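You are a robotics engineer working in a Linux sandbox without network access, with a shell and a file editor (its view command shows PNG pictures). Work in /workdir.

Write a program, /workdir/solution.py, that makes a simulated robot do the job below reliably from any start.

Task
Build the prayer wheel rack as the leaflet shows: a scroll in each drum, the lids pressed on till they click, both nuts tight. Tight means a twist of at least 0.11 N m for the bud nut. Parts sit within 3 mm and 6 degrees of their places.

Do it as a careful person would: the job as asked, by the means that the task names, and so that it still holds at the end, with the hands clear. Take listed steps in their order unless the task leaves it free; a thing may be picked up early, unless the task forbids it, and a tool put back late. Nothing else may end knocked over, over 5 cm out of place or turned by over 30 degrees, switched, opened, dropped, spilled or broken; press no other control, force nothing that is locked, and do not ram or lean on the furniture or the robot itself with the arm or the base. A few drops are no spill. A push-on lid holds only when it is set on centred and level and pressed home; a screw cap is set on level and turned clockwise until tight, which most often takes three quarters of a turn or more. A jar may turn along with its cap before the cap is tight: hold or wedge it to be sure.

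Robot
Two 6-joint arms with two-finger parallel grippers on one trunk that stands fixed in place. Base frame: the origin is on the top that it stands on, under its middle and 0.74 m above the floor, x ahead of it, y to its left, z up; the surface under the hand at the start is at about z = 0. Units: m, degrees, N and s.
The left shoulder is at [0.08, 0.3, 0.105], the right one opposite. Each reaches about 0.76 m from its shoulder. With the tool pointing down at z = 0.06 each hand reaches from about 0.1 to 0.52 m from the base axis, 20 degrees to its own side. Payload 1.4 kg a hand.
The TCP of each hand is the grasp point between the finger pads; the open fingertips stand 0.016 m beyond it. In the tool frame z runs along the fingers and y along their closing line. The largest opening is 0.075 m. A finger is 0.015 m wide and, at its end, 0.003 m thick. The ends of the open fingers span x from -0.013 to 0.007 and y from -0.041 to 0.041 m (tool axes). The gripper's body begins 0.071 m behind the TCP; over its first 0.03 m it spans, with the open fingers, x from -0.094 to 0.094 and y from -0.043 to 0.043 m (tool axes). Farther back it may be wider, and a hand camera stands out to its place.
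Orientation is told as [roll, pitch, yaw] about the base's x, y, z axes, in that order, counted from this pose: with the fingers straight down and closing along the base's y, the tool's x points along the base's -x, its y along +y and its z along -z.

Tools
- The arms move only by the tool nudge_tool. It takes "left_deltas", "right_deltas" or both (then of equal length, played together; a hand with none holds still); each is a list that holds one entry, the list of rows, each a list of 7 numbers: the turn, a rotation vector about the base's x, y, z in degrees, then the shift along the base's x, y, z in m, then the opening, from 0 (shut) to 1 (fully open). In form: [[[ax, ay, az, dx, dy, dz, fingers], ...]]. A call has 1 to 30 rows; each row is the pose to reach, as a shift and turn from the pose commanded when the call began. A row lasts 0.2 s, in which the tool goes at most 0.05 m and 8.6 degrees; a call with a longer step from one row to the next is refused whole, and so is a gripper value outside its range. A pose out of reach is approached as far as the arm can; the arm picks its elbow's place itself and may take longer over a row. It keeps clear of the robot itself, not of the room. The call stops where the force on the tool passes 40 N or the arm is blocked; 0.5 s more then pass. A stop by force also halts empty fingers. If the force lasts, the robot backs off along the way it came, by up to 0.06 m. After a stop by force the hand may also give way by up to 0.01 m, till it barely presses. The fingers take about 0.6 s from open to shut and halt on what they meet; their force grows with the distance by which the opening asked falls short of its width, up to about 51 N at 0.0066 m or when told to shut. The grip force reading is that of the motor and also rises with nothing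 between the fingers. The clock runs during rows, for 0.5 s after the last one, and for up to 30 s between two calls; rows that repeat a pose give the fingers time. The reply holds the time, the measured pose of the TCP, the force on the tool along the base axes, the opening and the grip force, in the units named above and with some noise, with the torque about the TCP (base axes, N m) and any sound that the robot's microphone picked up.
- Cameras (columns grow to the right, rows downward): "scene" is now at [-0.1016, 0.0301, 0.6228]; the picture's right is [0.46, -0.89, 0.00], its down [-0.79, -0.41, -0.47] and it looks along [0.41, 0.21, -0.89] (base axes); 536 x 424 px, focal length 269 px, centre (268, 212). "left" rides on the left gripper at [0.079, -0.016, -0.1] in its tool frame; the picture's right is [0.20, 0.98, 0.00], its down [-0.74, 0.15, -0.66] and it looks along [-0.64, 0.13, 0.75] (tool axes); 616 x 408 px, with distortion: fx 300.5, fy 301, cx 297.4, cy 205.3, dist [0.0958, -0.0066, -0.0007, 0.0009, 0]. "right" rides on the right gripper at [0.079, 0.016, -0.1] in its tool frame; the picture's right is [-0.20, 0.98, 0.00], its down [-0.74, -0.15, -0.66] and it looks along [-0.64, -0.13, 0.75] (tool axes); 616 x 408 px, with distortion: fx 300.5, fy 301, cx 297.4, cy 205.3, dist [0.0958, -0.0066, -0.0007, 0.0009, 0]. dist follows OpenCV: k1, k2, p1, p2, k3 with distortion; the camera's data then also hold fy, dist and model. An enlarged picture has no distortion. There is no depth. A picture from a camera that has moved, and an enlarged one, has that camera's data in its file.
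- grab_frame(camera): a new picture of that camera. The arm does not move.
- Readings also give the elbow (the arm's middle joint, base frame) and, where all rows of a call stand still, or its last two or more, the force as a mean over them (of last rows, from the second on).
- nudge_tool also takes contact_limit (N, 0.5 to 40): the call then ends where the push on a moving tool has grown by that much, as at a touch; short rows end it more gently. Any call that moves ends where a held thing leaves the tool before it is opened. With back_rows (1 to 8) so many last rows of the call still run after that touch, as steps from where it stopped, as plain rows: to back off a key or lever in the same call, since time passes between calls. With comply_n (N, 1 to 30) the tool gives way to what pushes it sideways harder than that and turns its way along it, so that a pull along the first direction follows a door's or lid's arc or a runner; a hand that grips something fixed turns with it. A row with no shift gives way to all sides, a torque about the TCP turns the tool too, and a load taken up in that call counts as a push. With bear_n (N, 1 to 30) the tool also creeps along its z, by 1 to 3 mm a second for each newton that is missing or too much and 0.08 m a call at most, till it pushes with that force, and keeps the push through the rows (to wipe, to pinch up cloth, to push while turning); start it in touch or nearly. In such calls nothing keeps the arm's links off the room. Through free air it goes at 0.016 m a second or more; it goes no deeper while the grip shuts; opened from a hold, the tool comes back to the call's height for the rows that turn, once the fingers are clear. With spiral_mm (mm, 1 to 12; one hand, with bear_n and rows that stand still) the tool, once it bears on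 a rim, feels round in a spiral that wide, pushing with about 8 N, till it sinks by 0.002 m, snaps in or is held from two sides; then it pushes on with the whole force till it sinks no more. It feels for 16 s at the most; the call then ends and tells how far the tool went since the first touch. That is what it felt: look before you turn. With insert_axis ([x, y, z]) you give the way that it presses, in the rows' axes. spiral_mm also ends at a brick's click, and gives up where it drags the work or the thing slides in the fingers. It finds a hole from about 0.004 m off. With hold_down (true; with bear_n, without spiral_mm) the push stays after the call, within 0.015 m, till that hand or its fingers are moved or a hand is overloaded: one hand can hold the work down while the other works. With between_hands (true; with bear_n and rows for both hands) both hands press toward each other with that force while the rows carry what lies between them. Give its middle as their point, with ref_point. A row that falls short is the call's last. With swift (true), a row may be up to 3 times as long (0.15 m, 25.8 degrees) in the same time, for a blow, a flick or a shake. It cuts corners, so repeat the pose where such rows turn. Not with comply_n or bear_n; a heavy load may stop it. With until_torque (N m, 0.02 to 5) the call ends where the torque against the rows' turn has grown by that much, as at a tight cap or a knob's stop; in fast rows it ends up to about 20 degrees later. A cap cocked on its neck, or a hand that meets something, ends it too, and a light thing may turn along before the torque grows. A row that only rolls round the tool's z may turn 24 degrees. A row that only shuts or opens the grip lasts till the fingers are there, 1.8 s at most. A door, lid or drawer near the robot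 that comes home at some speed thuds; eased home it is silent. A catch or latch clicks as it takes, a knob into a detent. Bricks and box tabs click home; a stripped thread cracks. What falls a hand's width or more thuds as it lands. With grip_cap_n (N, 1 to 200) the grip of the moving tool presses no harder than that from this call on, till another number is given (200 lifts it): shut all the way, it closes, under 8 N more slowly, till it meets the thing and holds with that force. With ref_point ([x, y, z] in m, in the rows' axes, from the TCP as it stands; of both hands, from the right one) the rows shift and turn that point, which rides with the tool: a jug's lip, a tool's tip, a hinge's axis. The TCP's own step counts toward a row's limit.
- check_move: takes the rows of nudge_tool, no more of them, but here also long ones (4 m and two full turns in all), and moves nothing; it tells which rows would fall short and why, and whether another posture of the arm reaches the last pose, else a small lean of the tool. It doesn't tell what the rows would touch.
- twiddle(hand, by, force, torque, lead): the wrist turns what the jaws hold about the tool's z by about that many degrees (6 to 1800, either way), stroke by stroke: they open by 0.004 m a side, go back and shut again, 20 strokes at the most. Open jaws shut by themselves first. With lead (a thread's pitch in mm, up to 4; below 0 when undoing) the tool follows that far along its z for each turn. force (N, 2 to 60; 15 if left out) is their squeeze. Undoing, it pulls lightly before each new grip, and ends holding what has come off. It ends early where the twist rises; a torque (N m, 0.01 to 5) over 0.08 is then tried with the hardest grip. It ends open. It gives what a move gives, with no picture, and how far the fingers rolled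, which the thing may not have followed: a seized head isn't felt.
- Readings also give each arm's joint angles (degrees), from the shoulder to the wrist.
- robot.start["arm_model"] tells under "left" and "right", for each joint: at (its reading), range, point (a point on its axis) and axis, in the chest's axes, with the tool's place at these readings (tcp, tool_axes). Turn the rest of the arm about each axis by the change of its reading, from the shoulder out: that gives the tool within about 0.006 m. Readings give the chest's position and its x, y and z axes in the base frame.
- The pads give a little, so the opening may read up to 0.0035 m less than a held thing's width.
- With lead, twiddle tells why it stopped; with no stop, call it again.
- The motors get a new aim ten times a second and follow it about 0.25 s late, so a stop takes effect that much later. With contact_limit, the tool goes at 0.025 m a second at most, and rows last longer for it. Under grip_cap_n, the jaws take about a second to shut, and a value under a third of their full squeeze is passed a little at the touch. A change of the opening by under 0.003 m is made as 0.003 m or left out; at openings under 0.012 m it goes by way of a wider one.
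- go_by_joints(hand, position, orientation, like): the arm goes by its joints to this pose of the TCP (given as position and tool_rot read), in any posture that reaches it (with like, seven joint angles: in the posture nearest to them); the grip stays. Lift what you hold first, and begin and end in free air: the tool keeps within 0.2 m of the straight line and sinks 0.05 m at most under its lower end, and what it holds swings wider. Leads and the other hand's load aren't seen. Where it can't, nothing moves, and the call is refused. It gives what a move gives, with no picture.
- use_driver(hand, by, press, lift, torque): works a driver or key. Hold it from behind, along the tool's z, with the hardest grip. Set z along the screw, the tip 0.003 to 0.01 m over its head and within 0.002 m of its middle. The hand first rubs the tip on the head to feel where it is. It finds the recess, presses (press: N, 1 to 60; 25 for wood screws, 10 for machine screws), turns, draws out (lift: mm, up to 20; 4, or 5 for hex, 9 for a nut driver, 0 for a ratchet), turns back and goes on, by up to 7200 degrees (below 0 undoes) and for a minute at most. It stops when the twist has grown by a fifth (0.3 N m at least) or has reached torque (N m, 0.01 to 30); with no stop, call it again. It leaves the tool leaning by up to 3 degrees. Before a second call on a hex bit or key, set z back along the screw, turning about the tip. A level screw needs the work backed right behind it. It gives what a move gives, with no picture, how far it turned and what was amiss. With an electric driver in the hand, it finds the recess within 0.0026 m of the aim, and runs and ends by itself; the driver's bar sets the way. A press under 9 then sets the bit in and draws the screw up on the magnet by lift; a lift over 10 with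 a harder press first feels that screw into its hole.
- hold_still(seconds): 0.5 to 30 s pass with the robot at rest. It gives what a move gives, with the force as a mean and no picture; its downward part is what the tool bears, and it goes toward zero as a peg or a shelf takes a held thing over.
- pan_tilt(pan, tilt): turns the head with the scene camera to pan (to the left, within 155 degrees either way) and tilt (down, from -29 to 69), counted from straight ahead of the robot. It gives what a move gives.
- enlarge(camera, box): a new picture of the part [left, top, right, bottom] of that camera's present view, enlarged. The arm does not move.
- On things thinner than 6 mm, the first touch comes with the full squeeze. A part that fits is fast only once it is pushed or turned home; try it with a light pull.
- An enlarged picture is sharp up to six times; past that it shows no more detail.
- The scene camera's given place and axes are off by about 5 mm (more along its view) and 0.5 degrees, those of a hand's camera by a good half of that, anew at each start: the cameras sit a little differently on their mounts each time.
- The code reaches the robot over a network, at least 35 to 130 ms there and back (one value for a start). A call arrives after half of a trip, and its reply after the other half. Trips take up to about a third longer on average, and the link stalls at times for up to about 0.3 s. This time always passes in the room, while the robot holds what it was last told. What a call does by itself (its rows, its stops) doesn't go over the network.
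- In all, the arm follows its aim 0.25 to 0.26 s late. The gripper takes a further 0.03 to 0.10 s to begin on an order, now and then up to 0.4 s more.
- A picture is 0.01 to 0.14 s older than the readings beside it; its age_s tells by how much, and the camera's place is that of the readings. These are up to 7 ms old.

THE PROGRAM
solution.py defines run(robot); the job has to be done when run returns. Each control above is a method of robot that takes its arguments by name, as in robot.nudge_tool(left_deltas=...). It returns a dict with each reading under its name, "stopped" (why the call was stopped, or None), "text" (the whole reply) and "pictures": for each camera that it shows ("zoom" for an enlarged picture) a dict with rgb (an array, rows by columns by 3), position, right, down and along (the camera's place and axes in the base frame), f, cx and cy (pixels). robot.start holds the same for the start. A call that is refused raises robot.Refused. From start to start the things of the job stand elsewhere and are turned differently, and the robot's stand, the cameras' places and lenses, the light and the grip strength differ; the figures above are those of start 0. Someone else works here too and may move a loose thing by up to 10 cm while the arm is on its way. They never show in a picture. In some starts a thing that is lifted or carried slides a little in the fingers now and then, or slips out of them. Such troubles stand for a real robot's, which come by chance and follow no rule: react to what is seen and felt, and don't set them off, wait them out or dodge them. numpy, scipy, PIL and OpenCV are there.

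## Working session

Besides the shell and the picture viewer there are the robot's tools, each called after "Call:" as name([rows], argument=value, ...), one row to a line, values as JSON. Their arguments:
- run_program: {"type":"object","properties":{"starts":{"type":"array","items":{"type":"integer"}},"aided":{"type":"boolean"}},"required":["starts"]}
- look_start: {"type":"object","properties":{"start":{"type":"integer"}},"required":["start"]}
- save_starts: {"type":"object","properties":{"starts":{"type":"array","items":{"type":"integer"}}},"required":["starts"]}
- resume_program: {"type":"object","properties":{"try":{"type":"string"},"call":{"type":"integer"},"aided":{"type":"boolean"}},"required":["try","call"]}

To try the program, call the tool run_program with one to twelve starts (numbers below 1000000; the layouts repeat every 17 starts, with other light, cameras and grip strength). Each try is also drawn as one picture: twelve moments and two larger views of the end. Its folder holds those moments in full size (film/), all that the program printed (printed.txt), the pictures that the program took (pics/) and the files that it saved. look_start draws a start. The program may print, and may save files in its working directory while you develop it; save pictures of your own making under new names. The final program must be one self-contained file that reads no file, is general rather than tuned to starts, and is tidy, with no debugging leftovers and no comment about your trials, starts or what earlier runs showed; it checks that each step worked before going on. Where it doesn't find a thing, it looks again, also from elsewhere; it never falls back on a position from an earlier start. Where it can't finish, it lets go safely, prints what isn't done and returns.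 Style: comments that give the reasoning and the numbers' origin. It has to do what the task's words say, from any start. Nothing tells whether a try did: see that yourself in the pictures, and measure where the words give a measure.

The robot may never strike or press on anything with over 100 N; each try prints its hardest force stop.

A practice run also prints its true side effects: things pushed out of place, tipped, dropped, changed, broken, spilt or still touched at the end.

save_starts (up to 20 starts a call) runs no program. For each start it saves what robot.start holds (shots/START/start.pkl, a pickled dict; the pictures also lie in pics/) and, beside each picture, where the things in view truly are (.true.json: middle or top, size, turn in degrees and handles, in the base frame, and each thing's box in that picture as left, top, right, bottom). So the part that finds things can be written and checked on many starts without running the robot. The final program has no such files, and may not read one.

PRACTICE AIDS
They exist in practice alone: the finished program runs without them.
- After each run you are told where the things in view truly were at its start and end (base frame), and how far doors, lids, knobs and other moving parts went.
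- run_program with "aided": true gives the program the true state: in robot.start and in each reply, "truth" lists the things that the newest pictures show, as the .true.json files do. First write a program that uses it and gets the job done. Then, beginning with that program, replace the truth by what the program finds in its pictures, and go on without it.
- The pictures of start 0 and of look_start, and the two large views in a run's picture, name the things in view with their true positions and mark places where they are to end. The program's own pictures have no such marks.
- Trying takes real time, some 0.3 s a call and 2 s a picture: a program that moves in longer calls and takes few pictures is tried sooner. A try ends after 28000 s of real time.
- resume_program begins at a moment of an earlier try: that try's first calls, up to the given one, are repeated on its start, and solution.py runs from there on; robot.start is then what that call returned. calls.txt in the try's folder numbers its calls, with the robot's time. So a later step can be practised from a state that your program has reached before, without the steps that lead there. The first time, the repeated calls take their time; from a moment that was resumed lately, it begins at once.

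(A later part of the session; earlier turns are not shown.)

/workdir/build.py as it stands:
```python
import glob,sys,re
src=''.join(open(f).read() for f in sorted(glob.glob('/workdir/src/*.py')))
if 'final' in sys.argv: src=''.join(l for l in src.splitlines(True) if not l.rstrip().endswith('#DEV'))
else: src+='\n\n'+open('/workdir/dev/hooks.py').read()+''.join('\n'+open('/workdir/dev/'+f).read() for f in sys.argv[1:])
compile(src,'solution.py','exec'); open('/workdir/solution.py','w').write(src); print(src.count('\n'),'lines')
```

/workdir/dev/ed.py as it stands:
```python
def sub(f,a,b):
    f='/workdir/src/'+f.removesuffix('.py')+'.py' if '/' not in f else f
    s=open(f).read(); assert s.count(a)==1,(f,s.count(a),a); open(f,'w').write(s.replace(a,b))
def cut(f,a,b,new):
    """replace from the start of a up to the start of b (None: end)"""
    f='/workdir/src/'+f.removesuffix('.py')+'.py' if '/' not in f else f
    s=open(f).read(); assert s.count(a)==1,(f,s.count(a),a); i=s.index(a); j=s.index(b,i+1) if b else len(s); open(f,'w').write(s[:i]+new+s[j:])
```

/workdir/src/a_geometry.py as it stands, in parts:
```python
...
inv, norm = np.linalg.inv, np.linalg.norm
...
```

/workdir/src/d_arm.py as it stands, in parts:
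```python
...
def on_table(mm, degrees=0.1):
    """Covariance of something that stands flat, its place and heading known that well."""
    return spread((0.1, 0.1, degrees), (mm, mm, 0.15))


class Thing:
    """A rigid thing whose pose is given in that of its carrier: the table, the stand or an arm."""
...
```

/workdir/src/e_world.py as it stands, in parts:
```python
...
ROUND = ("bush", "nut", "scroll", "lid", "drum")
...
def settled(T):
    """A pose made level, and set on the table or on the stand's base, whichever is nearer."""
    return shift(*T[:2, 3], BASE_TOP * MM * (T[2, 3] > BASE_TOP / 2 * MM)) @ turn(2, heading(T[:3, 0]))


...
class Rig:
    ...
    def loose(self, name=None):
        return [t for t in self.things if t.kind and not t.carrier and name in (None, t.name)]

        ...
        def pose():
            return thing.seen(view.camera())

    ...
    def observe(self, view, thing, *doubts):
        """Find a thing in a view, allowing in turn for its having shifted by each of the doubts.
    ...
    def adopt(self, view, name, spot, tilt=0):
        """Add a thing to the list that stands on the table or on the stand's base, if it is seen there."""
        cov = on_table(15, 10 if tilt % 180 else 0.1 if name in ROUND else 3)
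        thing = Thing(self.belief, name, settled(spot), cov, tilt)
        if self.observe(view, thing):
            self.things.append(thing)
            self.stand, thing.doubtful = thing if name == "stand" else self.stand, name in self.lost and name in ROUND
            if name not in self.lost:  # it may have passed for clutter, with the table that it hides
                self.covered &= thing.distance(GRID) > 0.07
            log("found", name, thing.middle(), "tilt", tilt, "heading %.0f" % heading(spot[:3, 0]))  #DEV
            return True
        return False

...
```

```bash
cd /workdir && python - <<'EOF'
import sys; sys.path.insert(0,'/workdir/dev')
from ed import *
sub('e_world','''        cov = on_table(15, 10 if tilt % 180 else 0.1 if name in ROUND else 3)
        thing = Thing(self.belief, name, settled(spot), cov, tilt)
''','''        cov, seen = on_table(15, 10 if tilt % 180 else 0.1 if name in ROUND else 3), inv(view.camera()) @ spot
        for twin in self.loose(name):  # from another side, a known part can seem to be some 2 cm off
            if norm((twin.pose() - spot)[:2, 3]) < 0.03:
                if not self.observe(view, twin, 0.0, cov):
                    self.things.remove(twin)
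                elif norm((twin.pose() - view.camera() @ seen)[:2, 3]) < 0.8 * twin.kind.width:
                    return False
        thing = Thing(self.belief, name, settled(view.camera() @ seen), cov, tilt)
''')
EOF
python build.py; for r in runs/03[369]_*; do echo -n "$(basename $r | cut -c10-):$(grep -c ' thing ' $r/log.txt) "; done
```

```text
2655 lines
163:16 164:16 166:20 167:17 174:16 195:18 187:16 189:16 192:16 196:16 198:16 203:16 199:0 205:18 206:0 207:0 208:16 210:18 211:16 212:22 214:0 217:0 219:22 220:0 
```

Call:
run_program(starts=[219,211,199,206,207,220], aided=true)

```text
start 219: the program ran to its end; ended at 1147 s after 1288 calls; force stops 0; side effects: none; picture: runs/044_start219/film.png
truly, at the start (base frame, m): wheel stand middle [0.386, -0.192, 0.066], turned -45.0 degrees; bearing bush middle [0.193, -0.055, 0.005], turned 122.0 degrees; wheel drum middle [0.121, 0.048, 0.024], turned -47.0 degrees; paper scroll middle [0.005, 0.161, 0.019], turned 179.0 degrees; bearing bush middle [0.323, 0.079, 0.005], turned 7.0 degrees; wheel drum middle [0.079, -0.059, 0.024], turned 157.0 degrees; paper scroll middle [0.355, -0.483, 0.019], turned -104.0 degrees; bearing bush middle [0.176, -0.128, 0.005], turned -146.0 degrees; wheel drum middle [0.659, -0.18, 0.024], turned -155.0 degrees; paper scroll middle [0.627, -0.549, 0.019], turned -25.0 degrees; top rail middle [0.28, -0.303, 0.008], turned -18.0 degrees; drum lid middle [0.242, -0.019, 0.013], turned -51.0 degrees; drum lid middle [0.403, -0.039, 0.013], turned 99.0 degrees; drum lid middle [0.536, -0.389, 0.013], turned 148.0 degrees; bud nut middle [0.313, 0.02, 0.014], turned -55.0 degrees; bud nut middle [0.567, -0.316, 0.014], turned -97.0 degrees
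truly, at the end (base frame, m): wheel stand middle [0.386, -0.192, 0.066], turned -45.0 degrees; wheel drum middle [0.332, -0.139, 0.059], turned -149.0 degrees; wheel drum middle [0.44, -0.246, 0.059], turned 27.0 degrees; wheel drum middle [0.387, -0.192, 0.059], turned -164.0 degrees; top rail middle [0.385, -0.192, 0.114], turned -45.0 degrees; drum lid middle [0.387, -0.192, 0.09], turned -83.0 degrees; drum lid middle [0.332, -0.139, 0.09], turned 126.0 degrees; drum lid middle [0.44, -0.246, 0.09], turned 174.0 degrees; bud nut middle [0.477, -0.282, 0.135], turned -110.0 degrees; bud nut middle [0.295, -0.102, 0.135], turned -82.0 degrees; leaflet middle [0.541, 0.081, 0.133], turned -50.0 degrees
The rack is built.

start 211: the program ran to its end; ended at 1255 s after 1410 calls; force stops 0; side effects: none; picture: runs/044_start211/film.png
truly, at the start (base frame, m): wheel stand middle [0.29, 0.07, 0.066], turned -90.0 degrees; bearing bush middle [0.411, 0.181, 0.005], turned 57.0 degrees; wheel drum middle [0.225, 0.287, 0.024], turned -46.0 degrees; paper scroll middle [0.355, 0.516, 0.019], turned -108.0 degrees; wheel drum middle [0.394, 0.416, 0.024], turned -16.0 degrees; paper scroll middle [0.096, -0.003, 0.019], turned -134.0 degrees; bearing bush middle [0.078, 0.11, 0.005], turned 67.0 degrees; wheel drum middle [0.293, -0.256, 0.024], turned -133.0 degrees; paper scroll middle [0.389, -0.018, 0.019], turned -66.0 degrees; top rail middle [0.198, -0.033, 0.008], turned -86.0 degrees; drum lid middle [0.034, -0.114, 0.013], turned -3.0 degrees; drum lid middle [0.364, -0.136, 0.013], turned 174.0 degrees; bud nut middle [0.2, 0.166, 0.014], turned -111.0 degrees; bud nut middle [0.409, -0.277, 0.014], turned 114.0 degrees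; lid middle [0.635, -0.43, 0.104], turned -90.0 degrees; lid middle [0.545, -0.53, 0.104], turned -90.0 degrees
truly, at the end (base frame, m): wheel stand middle [0.29, 0.07, 0.066], turned -90.0 degrees; wheel drum middle [0.29, 0.146, 0.059], turned -147.0 degrees; wheel drum middle [0.291, -0.006, 0.059], turned -102.0 degrees; wheel drum middle [0.29, 0.07, 0.059], turned -67.0 degrees; top rail middle [0.29, 0.069, 0.114], turned -90.0 degrees; drum lid middle [0.29, 0.146, 0.09], turned 73.0 degrees; drum lid middle [0.29, 0.07, 0.09], turned 75.0 degrees; drum lid middle [0.291, -0.006, 0.09], turned -158.0 degrees; bud nut middle [0.29, 0.198, 0.135], turned -57.0 degrees; bud nut middle [0.29, -0.058, 0.135], turned 138.0 degrees; lid middle [0.545, -0.53, 0.104], turned -90.0 degrees; cinnabar jar middle [0.545, -0.53, 0.054], turned -90.0 degrees
The rack is built.

start 199: the program ran to its end; ended at 1211 s after 1367 calls; force stops 0; side effects: none; picture: runs/044_start199/film.png
truly, at the start (base frame, m): wheel stand middle [0.325, 0.311, 0.066], turned -74.0 degrees; wheel drum middle [0.13, 0.555, 0.024], turned 6.0 degrees; paper scroll middle [0.123, 0.468, 0.019], turned -66.0 degrees; wheel drum middle [0.27, 0.534, 0.024], turned 74.0 degrees; paper scroll middle [0.198, -0.131, 0.019], turned -99.0 degrees; bearing bush middle [0.141, 0.25, 0.005], turned -35.0 degrees; wheel drum middle [0.366, 0.06, 0.024], turned -76.0 degrees; paper scroll middle [0.288, -0.169, 0.019], turned -157.0 degrees; top rail middle [0.21, 0.279, 0.008], turned -89.0 degrees; drum lid middle [0.184, 0.752, 0.013], turned -90.0 degrees; drum lid middle [0.448, -0.001, 0.013], turned 168.0 degrees; drum lid middle [0.142, 0.05, 0.013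], turned -156.0 degrees; bud nut middle [0.297, 0.63, 0.014], turned -2.0 degrees; bud nut middle [0.317, -0.018, 0.014], turned 130.0 degrees; lid middle [0.545, -0.33, 0.104], turned -90.0 degrees; cinnabar jar middle [0.545, -0.33, 0.054], turned -90.0 degrees
truly, at the end (base frame, m): wheel stand middle [0.325, 0.311, 0.066], turned -74.0 degrees; wheel drum middle [0.346, 0.239, 0.059], turned -128.0 degrees; wheel drum middle [0.325, 0.311, 0.059], turned 36.0 degrees; wheel drum middle [0.303, 0.384, 0.059], turned 30.0 degrees; top rail middle [0.325, 0.311, 0.114], turned -74.0 degrees; drum lid middle [0.346, 0.239, 0.09], turned -177.0 degrees; drum lid middle [0.303, 0.384, 0.09], turned -134.0 degrees; drum lid middle [0.325, 0.311, 0.09], turned -99.0 degrees; bud nut middle [0.289, 0.434, 0.135], turned -61.0 degrees; bud nut middle [0.36, 0.188, 0.135], turned 144.0 degrees
rail: the rail sticks above its seat
The rack is built.

start 206: the program ran to its end; ended at 1340 s after 1517 calls; force stops 0; side effects: none; picture: runs/044_start206/film.png
truly, at the start (base frame, m): wheel stand middle [0.29, -0.23, 0.066], turned -90.0 degrees; bearing bush middle [0.08, -0.088, 0.005], turned 145.0 degrees; wheel drum middle [0.129, -0.163, 0.024], turned 11.0 degrees; paper scroll middle [0.398, -0.124, 0.019], turned 126.0 degrees; bearing bush middle [0.374, 0.187, 0.005], turned -33.0 degrees; wheel drum middle [0.242, -0.011, 0.024], turned 130.0 degrees; paper scroll middle [0.334, -0.604, 0.019], turned 180.0 degrees; bearing bush middle [0.412, -0.23, 0.005], turned 46.0 degrees; wheel drum middle [0.349, -0.507, 0.024], turned -57.0 degrees; paper scroll middle [0.317, -0.43, 0.019], turned -20.0 degrees; top rail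 middle [0.202, -0.236, 0.008], turned -85.0 degrees; drum lid middle [0.184, 0.106, 0.013], turned 73.0 degrees; drum lid middle [0.037, -0.56, 0.013], turned -60.0 degrees; drum lid middle [0.163, -0.574, 0.013], turned -35.0 degrees; bud nut middle [0.315, 0.106, 0.014], turned 118.0 degrees; leaflet middle [0.575, -0.248, 0.133], turned -98.0 degrees
truly, at the end (base frame, m): wheel stand middle [0.29, -0.23, 0.066], turned -90.0 degrees; wheel drum middle [0.29, -0.306, 0.059], turned 53.0 degrees; wheel drum middle [0.29, -0.154, 0.059], turned 123.0 degrees; wheel drum middle [0.29, -0.229, 0.059], turned -3.0 degrees; top rail middle [0.29, -0.229, 0.114], turned -90.0 degrees; drum lid middle [0.29, -0.306, 0.09], turned -17.0 degrees; drum lid middle [0.29, -0.154, 0.09], turned 65.0 degrees; drum lid middle [0.29, -0.229, 0.09], turned 43.0 degrees; bud nut middle [0.29, -0.358, 0.135], turned 31.0 degrees; bud nut middle [0.29, -0.102, 0.135], turned 122.0 degrees
rail: the rail sticks above its seat
rail: the rail sticks above its seat
rail: the rail isn't seen where it was
rail: the rail has to be lifted off and put on anew
The rack is built.

start 207: the program ran to its end; ended at 1411 s after 1517 calls; force stops 0; side effects: none; picture: runs/044_start207/film.png
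truly, at the start (base frame, m): wheel stand middle [0.297, -0.235, 0.066], turned -90.0 degrees; bearing bush middle [0.376, -0.192, 0.005], turned 137.0 degrees; wheel drum middle [0.355, -0.027, 0.024], turned -137.0 degrees; paper scroll middle [0.342, 0.115, 0.019], turned -10.0 degrees; bearing bush middle [0.435, -0.002, 0.005], turned -71.0 degrees; wheel drum middle [0.469, -0.187, 0.024], turned 49.0 degrees; paper scroll middle [0.096, -0.165, 0.019], turned 37.0 degrees; bearing bush middle [0.171, -0.484, 0.005], turned -59.0 degrees; wheel drum middle [0.101, -0.489, 0.024], turned -111.0 degrees; paper scroll middle [0.409, -0.489, 0.019], turned 164.0 degrees; top rail middle [0.207, -0.225, 0.008], turned -95.0 degrees; drum lid middle [0.171, 0.084, 0.013], turned 148.0 degrees; drum lid middle [0.357, -0.587, 0.013], turned -15.0 degrees; drum lid middle [0.252, -0.664, 0.013], turned -65.0 degrees; bud nut middle [0.057, -0.061, 0.014], turned 114.0 degrees; bud nut middle [0.15, -0.672, 0.014], turned 157.0 degrees
truly, at the end (base frame, m): wheel stand middle [0.297, -0.235, 0.066], turned -90.0 degrees; wheel drum middle [0.297, -0.235, 0.059], turned -155.0 degrees; paper scroll middle [0.299, -0.312, 0.057], turned -75.0 degrees; wheel drum middle [0.298, -0.311, 0.059], turned -65.0 degrees; paper scroll middle [0.298, -0.16, 0.057], turned 81.0 degrees; wheel drum middle [0.297, -0.16, 0.059], turned 63.0 degrees; paper scroll middle [0.298, -0.235, 0.057], turned -151.0 degrees; top rail middle [0.297, -0.235, 0.114], turned -90.0 degrees; drum lid middle [0.298, -0.311, 0.09], turned 69.0 degrees; drum lid middle [0.297, -0.16, 0.09], turned 51.0 degrees; drum lid middle [0.297, -0.235, 0.09], turned 13.0 degrees; bud nut middle [0.298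, -0.363, 0.135], turned -49.0 degrees; bud nut middle [0.297, -0.107, 0.135], turned -103.0 degrees; lid middle [0.585, 0.31, 0.065], turned -90.0 degrees; beeswax tin middle [0.585, 0.31, 0.035], turned -90.0 degrees
bush: the right arm stopped: stopped in row 5 (right hand): the held thing left the tool; the commanded pose is now the measured one
The rack is built.

start 220: the program ran to its end; ended at 1432 s after 1576 calls; force stops 0; side effects: none; picture: runs/044_start220/film.png
truly, at the start (base frame, m): wheel stand middle [0.456, -0.239, 0.066], turned -47.0 degrees; bearing bush middle [0.358, -0.074, 0.005], turned 33.0 degrees; wheel drum middle [0.185, -0.052, 0.024], turned 60.0 degrees; paper scroll middle [0.057, -0.125, 0.019], turned -88.0 degrees; bearing bush middle [0.273, -0.042, 0.005], turned -82.0 degrees; wheel drum middle [0.428, -0.05, 0.024], turned -76.0 degrees; paper scroll middle [0.333, -0.37, 0.019], turned -31.0 degrees; bearing bush middle [0.63, -0.291, 0.005], turned -160.0 degrees; wheel drum middle [0.708, -0.567, 0.024], turned -121.0 degrees; paper scroll middle [0.462, -0.521, 0.019], turned -133.0 degrees; top rail middle [0.381, -0.28, 0.008], turned -45.0 degrees; drum lid middle [0.248, 0.018, 0.013], turned 48.0 degrees; drum lid middle [0.539, -0.471, 0.013], turned 101.0 degrees; drum lid middle [0.653, -0.432, 0.013], turned -85.0 degrees; bud nut middle [0.265, -0.358, 0.014], turned -35.0 degrees; lid middle [0.265, 0.35, 0.065], turned -45.0 degrees
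truly, at the end (base frame, m): wheel stand middle [0.456, -0.24, 0.066], turned -47.0 degrees; bearing bush middle [0.508, -0.295, 0.031], turned 0.0 degrees; wheel drum middle [0.404, -0.184, 0.059], turned -2.0 degrees; wheel drum middle [0.508, -0.295, 0.059], turned -124.0 degrees; paper scroll middle [0.508, -0.296, 0.057], turned -21.0 degrees; bearing bush middle [0.404, -0.184, 0.031], turned -71.0 degrees; wheel drum middle [0.456, -0.24, 0.059], turned -74.0 degrees; paper scroll middle [0.456, -0.24, 0.057], turned -100.0 degrees; top rail middle [0.456, -0.24, 0.114], turned -47.0 degrees; drum lid middle [0.404, -0.184, 0.09], turned 12.0 degrees; drum lid middle [0.456, -0.24, 0.09], turned 137.0 degrees; drum lid middle [0.508, -0.295, 0.09], turned -85.0 degrees; bud nut middle [0.368, -0.146, 0.135], turned 7.0 degrees; bud nut middle [0.543, -0.334, 0.135], turned -147.0 degrees; beeswax tin middle [0.265, 0.35, 0.035], turned -45.0 degrees
drum: the drum isn't where the move was planned
rail: the rail isn't seen where it was
nut: the right hand doesn't come to rest at the stand
nut: the right hand doesn't come to rest at the stand
The rack is built.
```

```bash
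cd /workdir; rm -rf bak/src_044; cp -r src bak/src_044; for r in 219 211 199 206 207 220; do echo "== $r things $(grep -c ' thing ' runs/044_start$r/log.txt)"; grep -E "threaded rail|SEATED rail|grope|SETBACK.*rail|ERR rail" runs/044_start$r/log.txt | sed -E 's/view.*true/true/' | cut -c1-130 | head -34; done
```

```text
== 219 things 16
 690  541.8 ERR rail true [ 386. -193.  145.]  stand [0.386, -0.192, 0.066] -45.0
 693  543.8 grope [ -9.06 -10.17]
 694  543.8 threaded rail 0 0 [-0.14  0.12 -0.07 -1.13 -0.14 -9.45]
 694  543.8 ERR rail true [ 385. -192.  129.]  stand [0.386, -0.192, 0.066] -45.0
 698  547.1 SEATED rail 0 True [  0.04   0.15 106.29]
 698  547.1 ERR rail true [ 385. -192.  114.]  stand [0.386, -0.192, 0.066] -45.0
== 211 things 16
 816  628.5 ERR rail true [290.  70. 144.]  stand [0.29, 0.07, 0.066] -90.0
 819  630.5 grope [-8.86 -7.84]
 820  630.5 threaded rail 0 0 [-0.05 -0.07 -0.05  1.11  1.   -8.21]
 820  630.5 ERR rail true [290.  69. 130.]  stand [0.29, 0.07, 0.066] -90.0
 824  633.3 SEATED rail 0 True [ -0.11  -0.2  106.57]
 824  633.3 ERR rail true [290.  69. 114.]  stand [0.29, 0.07, 0.066] -90.0
== 199 things 16
 681  527.8 ERR rail true [324. 312. 146.]  stand [0.325, 0.311, 0.066] -74.0
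 684  529.8 grope [-1.62 -2.05]
 687  536.5 grope [-5.86 -6.28]
 688  536.5 threaded rail 0 0 [-0.    0.16  0.01  1.74 -1.68 -5.76]
 688  536.5 ERR rail true [323. 310. 134.]  stand [0.325, 0.311, 0.066] -74.0
 692  540.7 SEATED rail 0 True [ -0.2    0.62 117.79]
 692  540.7 ERR rail true [324. 310. 127.]  stand [0.325, 0.311, 0.066] -74.0
 692  540.7 SETBACK the rail sticks above its seat 
 737  568.1 grope [-26.66   0.73]
 740  574.8 grope [-8.94 -4.52]
 744  577.7 SEATED rail 0 True [ -0.     0.05 105.67]
 744  577.7 ERR rail true [325. 311. 114.]  stand [0.325, 0.311, 0.066] -74.0
== 206 things 17
 714  540.7 ERR rail true [ 290. -230.  142.]  stand [0.29, -0.23, 0.066] -90.0
 717  542.6 grope [-8.75 -3.89]
 718  542.6 threaded rail 0 0 [-0.6  -1.36 -0.19  0.09 -1.04 -6.54]
 718  542.6 ERR rail true [ 291. -230.  132.]  stand [0.29, -0.23, 0.066] -90.0
 722  545.3 SEATED rail 0 True [ -0.14  -0.6  119.42]
 722  545.3 ERR rail true [ 291. -231.  127.]  stand [0.29, -0.23, 0.066] -90.0
 722  545.3 SETBACK the rail sticks above its seat 
 755  571.3 grope [  1.64 -24.17]
 758  578.0 grope [  0.09 -17.51]
 761  584.9 grope [-5.23 -7.75]
 765  587.6 SEATED rail 0 True [ -0.32  -1.09 117.42]
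 765  587.6 ERR rail true [ 292. -231.  127.]  stand [0.29, -0.23, 0.066] -90.0
 765  587.6 SETBACK the rail sticks above its seat 
 794  609.2 SETBACK the rail isn't seen where it was 
 825  634.4 grope [-24.31  -0.53]
 828  641.0 grope [-18.86   0.79]
 831  648.0 grope [-18.7    1.06]
 834  654.9 grope [-18.77   1.19]
 834  654.9 SETBACK the rail has to be lifted off and put on anew 
 896  705.9 ERR rail true [ 290. -231.  145.]  stand [0.29, -0.23, 0.066] -90.0
 899  707.8 grope [-1.85 -1.04]
 902  714.5 grope [ 0.83 -3.04]
 905  721.1 grope [ 1.7  -3.91]
 908  728.3 grope [-0.28 -3.44]
 909  728.3 threaded rail 0 0 [-1.35  0.78 -0.72 -9.66  2.86 -2.  ]
 909  728.3 ERR rail true [ 287. -239.  139.]  stand [0.29, -0.23, 0.066] -90.0
 918  735.4 ERR rail true [ 290. -228.  144.]  stand [0.29, -0.23, 0.066] -90.0
 921  737.3 grope [-9.37 -9.4 ]
 922  737.3 threaded rail 1 0 [-0.32  0.18  0.01  1.19  0.31 -8.1 ]
 922  737.3 ERR rail true [ 289. -229.  131.]  stand [0.29, -0.23, 0.066] -90.0
 926  741.1 SEATED rail 0 True [  0.04   0.12 105.75]
 926  741.1 ERR rail true [ 289. -229.  114.]  stand [0.29, -0.23, 0.066] -90.0
== 207 things 18
 837  687.3 ERR rail true [ 298. -237.  147.]  stand [0.297, -0.235, 0.066] -90.0
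 840  689.3 grope [-2.75 -1.31]
 843  696.1 grope [ -5.02 -10.81]
 844  696.1 threaded rail 0 0 [ 0.55  1.18  0.24  4.51  0.44 -7.95]
 844  696.1 ERR rail true [ 297. -235.  133.]  stand [0.297, -0.235, 0.066] -90.0
 848  699.6 SEATED rail 0 True [  0.11   0.18 106.24]
 848  699.6 ERR rail true [ 297. -235.  114.]  stand [0.297, -0.235, 0.066] -90.0
== 220 things 16
 697  591.3 SETBACK the rail isn't seen where it was 
 749  639.1 ERR rail true [ 457. -239.  144.]  stand [0.456, -0.239, 0.066] -47.0
 752  641.2 grope [-9.17 -9.33]
 753  641.2 threaded rail 0 0 [-0.17  0.05  0.28  0.33 -0.34 -9.43]
 753  641.2 ERR rail true [ 457. -239.  129.]  stand [0.456, -0.239, 0.066] -47.0
 757  644.1 SEATED rail 0 True [ -0.     0.22 106.11]
 757  644.1 ERR rail true [ 456. -239.  114.]  stand [0.456, -0.239, 0.066] -47.0
```

```bash
cd /workdir && awk '$1>=681 && $1<=692' runs/044_start199/log.txt | cut -c1-170; awk '$1>=714 && $1<=720' runs/044_start206/log.txt | cut -c1-170;  awk '$1>=755 && $1<=763' runs/044_start206/log.txt | cut -c1-170
```

```text
 681  527.8 fit rail left OK share 0.81 n 74 maha 0.0 d [-0.03 -0.   -0.    0.05 -0.   -0.02] sd [0.3356 0.1471 0.2714] f 300 swell -0.13
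 681  527.8 fit stand left OK share 0.82 n 33 maha 0.0 d [ 0.01 -0.   -0.04 -0.06  0.08 -0.01] sd [1.67 0.37 1.53] f 300 swell 0.01
 681  527.8 align stand 1 off 1.22 [-0.19  0.01 -0.04  0.56  0.93 -0.45]
 681  527.8 ERR rail view 2.9 lat -0.3 up 0.2 dist 139 | z -1.9 true [324. 312. 146.]  stand [0.325, 0.311, 0.066] -74.0
 681  527.8 CHECKPOINT hover rail real 754
 683  529.8 follow left miss [-0.04 -1.   -0.69  0.72 -0.09  0.27] mm [-1.29 -0.5   7.25] way [ 1. -1.  1. -1. -1. -1.] 
 684  529.8 fit rail left OK share 0.81 n 74 maha 0.3 d [-0.04  0.13 -0.02  0.04  0.03 -0.07] sd [0.3242 0.1495 0.2626] f 300 swell -0.14
 684  529.8 grope [-1.62 -2.05]
 686  536.5 follow left miss [-0.2  -0.01 -0.41  0.34 -0.23  0.36] mm [-0.07 -1.66  1.74] way [ 1. -1.  1.  1. -1. -1.] 
 687  536.5 fit rail left OK share 0.66 n 74 maha 2.7 d [-0.08  0.35 -0.13  0.05 -0.06  0.15] sd [0.323  0.098  0.2693] f 300 swell -0.38
 687  536.5 grope [-5.86 -6.28]
 688  536.5 fit rail left OK share 0.61 n 72 maha 2.8 d [-0.12  0.41 -0.12 -0.22 -0.01  0.26] sd [0.321  0.0914 0.265 ] f 300 swell -0.29
 688  536.5 fit rail left OK share 0.81 n 80 maha 0.3 d [ 0.44  2.14  0.13 -0.8   0.06  0.23] sd [0.2983 0.1098 0.3189] f 300 swell -0.16
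 688  536.5 fit rail left OK share 0.81 n 79 maha 0.1 d [-0.66  2.1   0.13 -0.79 -0.15  0.22] sd [0.3209 0.444  0.3414] f 300 swell 0.10
 688  536.5 fit stand left OK share 0.86 n 34 maha 0.1 d [ 0.04 -0.01  0.11  0.15  0.34 -0.04] sd [2.23 0.37 1.67] f 300 swell -0.01
 688  536.5 threaded rail 0 0 [-0.    0.16  0.01  1.74 -1.68 -5.76]
 688  536.5 ERR rail view 2.1 lat 0.5 up 0.5 dist 139 | z -1.1 true [323. 310. 134.]  stand [0.325, 0.311, 0.066] -74.0
 690  538.8 follow left miss [ 0.1  -1.36 -1.31  0.97 -0.1  -0.1 ] mm [ 0.65  0.18 11.62] way [ 0. -1.  1. -1.  0.  0.] 
 690  538.8 CHECKPOINT lowered rail real 817
 692  540.7 fit stand left OK share 0.80 n 33 maha 0.3 d [-0.18 -0.01  0.08 -0.24 -0.71  0.07] sd [2.39 0.35 1.74] f 300 swell -0.09
 692  540.7 fit rail left BAD share 0.41 n 108 maha 2.2 d [ 0.18  0.24  0.08  0.12 -0.34  2.47] sd [0.9401 0.1382 0.8098] f 300 swell 0.11
 692  540.7 fit rail left OK share 0.79 n 120 maha 8.5 d [ 1.04  4.96  0.18  0.83 -0.85 11.68] sd [0.2912 0.1036 0.2899] f 300 swell -0.19
 692  540.7 SEATED rail 0 True [ -0.2    0.62 117.79]
 692  540.7 ERR rail view 1.6 lat 0.5 up -0.7 dist 139 | z -1.6 true [324. 310. 127.]  stand [0.325, 0.311, 0.066] -74.0
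 692  540.7 SETBACK the rail sticks above its seat 
 714  540.7 fit rail right OK share 0.81 n 84 maha 0.1 d [ 0.02 -0.04  0.03  0.02 -0.03 -0.03] sd [0.3148 0.1615 0.2476] f 300 swell -0.18
 714  540.7 fit stand right OK share 0.70 n 29 maha 0.2 d [ 0.05  0.01 -0.12 -0.12  0.34 -0.05] sd [2.48 0.44 1.9 ] f 300 swell 0.00
 714  540.7 align stand 1 off 0.91 [ 0.16 -0.11 -0.2  -0.38 -0.55  0.38]
 714  540.7 ERR rail view -0.4 lat -0.8 up 1.4 dist 138 | z 1.3 true [ 290. -230.  142.]  stand [0.29, -0.23, 0.066] -90.0
 714  540.7 CHECKPOINT hover rail real 811
 716  542.6 follow right miss [-0.1  -0.23 -0.48  0.07 -0.11 -0.09] mm [ 1.48 -0.26  3.05] way [-1. -1.  1. -1.  0.  0.] 
 717  542.6 fit rail right OK share 0.68 n 83 maha 7.4 d [-0.04 -0.88 -0.05  0.08  0.04 -0.23] sd [0.3104 0.1673 0.2589] f 300 swell 0.18
 717  542.6 grope [-8.75 -3.89]
 718  542.6 fit rail right OK share 0.66 n 81 maha 1.6 d [ 0.01 -0.38 -0.02  0.18  0.   -0.22] sd [0.3054 0.1671 0.2616] f 300 swell 0.14
 718  542.6 fit stand right OK share 0.68 n 30 maha 0.1 d [-0.04 -0.   -0.07 -0.03 -0.46  0.03] sd [2.57 0.44 1.95] f 300 swell -0.02
 718  542.6 threaded rail 0 0 [-0.6  -1.36 -0.19  0.09 -1.04 -6.54]
 718  542.6 ERR rail view -0.1 lat -0.7 up -0.0 dist 138 | z 0.1 true [ 291. -230.  132.]  stand [0.29, -0.23, 0.066] -90.0
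 720  544.3 follow right miss [-0.1  -1.69 -1.48  1.37 -0.2  -0.1 ] mm [-0.44 -1.19 12.95] way [ 0. -1.  1. -1.  0.  0.] 
 720  544.3 CHECKPOINT lowered rail real 828
 755  571.3 fit rail right OK share 0.78 n 70 maha 0.3 d [ 0.06  0.22  0.19 -0.34 -0.06  0.33] sd [0.4751 0.1726 0.5079] f 300 swell -0.20
 755  571.3 grope [  1.64 -24.17]
 757  578.0 follow right miss [-0.3  -0.15  0.07 -0.44 -0.11  0.03] mm [ 1.82 -1.37  0.34] way [ 1. -1.  1. -1. -1.  1.] 
 758  578.0 fit rail right OK share 0.50 n 70 maha 4.1 d [ 0.08  0.59 -0.12  0.21  0.13  0.08] sd [0.4129 0.1778 0.4477] f 300 swell -0.47
 758  578.0 fit rail right OK share 0.80 n 76 maha 0.6 d [ 0.28  3.93 -0.27  0.34  0.1  -0.95] sd [0.6579 0.3397 0.6297] f 300 swell 0.14
 758  578.0 grope [  0.09 -17.51]
 760  584.9 follow right miss [-0.    0.12 -0.36  0.45 -0.34 -0.51] mm [ 0.15 -1.11  0.93] way [ 1. -1.  1.  1. -1.  1.] 
 761  584.9 fit rail right OK share 0.62 n 77 maha 6.1 d [ 0.6   0.92  0.05 -0.27  0.19  0.51] sd [0.5371 0.3063 0.4971] f 300 swell -0.44
 761  584.9 grope [-5.23 -7.75]
 763  586.3 follow right miss [ 0.1  -1.8  -1.58  1.49 -0.1   0.1 ] mm [-1.01 -0.02 14.02] way [ 0. -1.  1. -1.  0.  0.] 
 763  586.3 CHECKPOINT lowered rail real 949
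```

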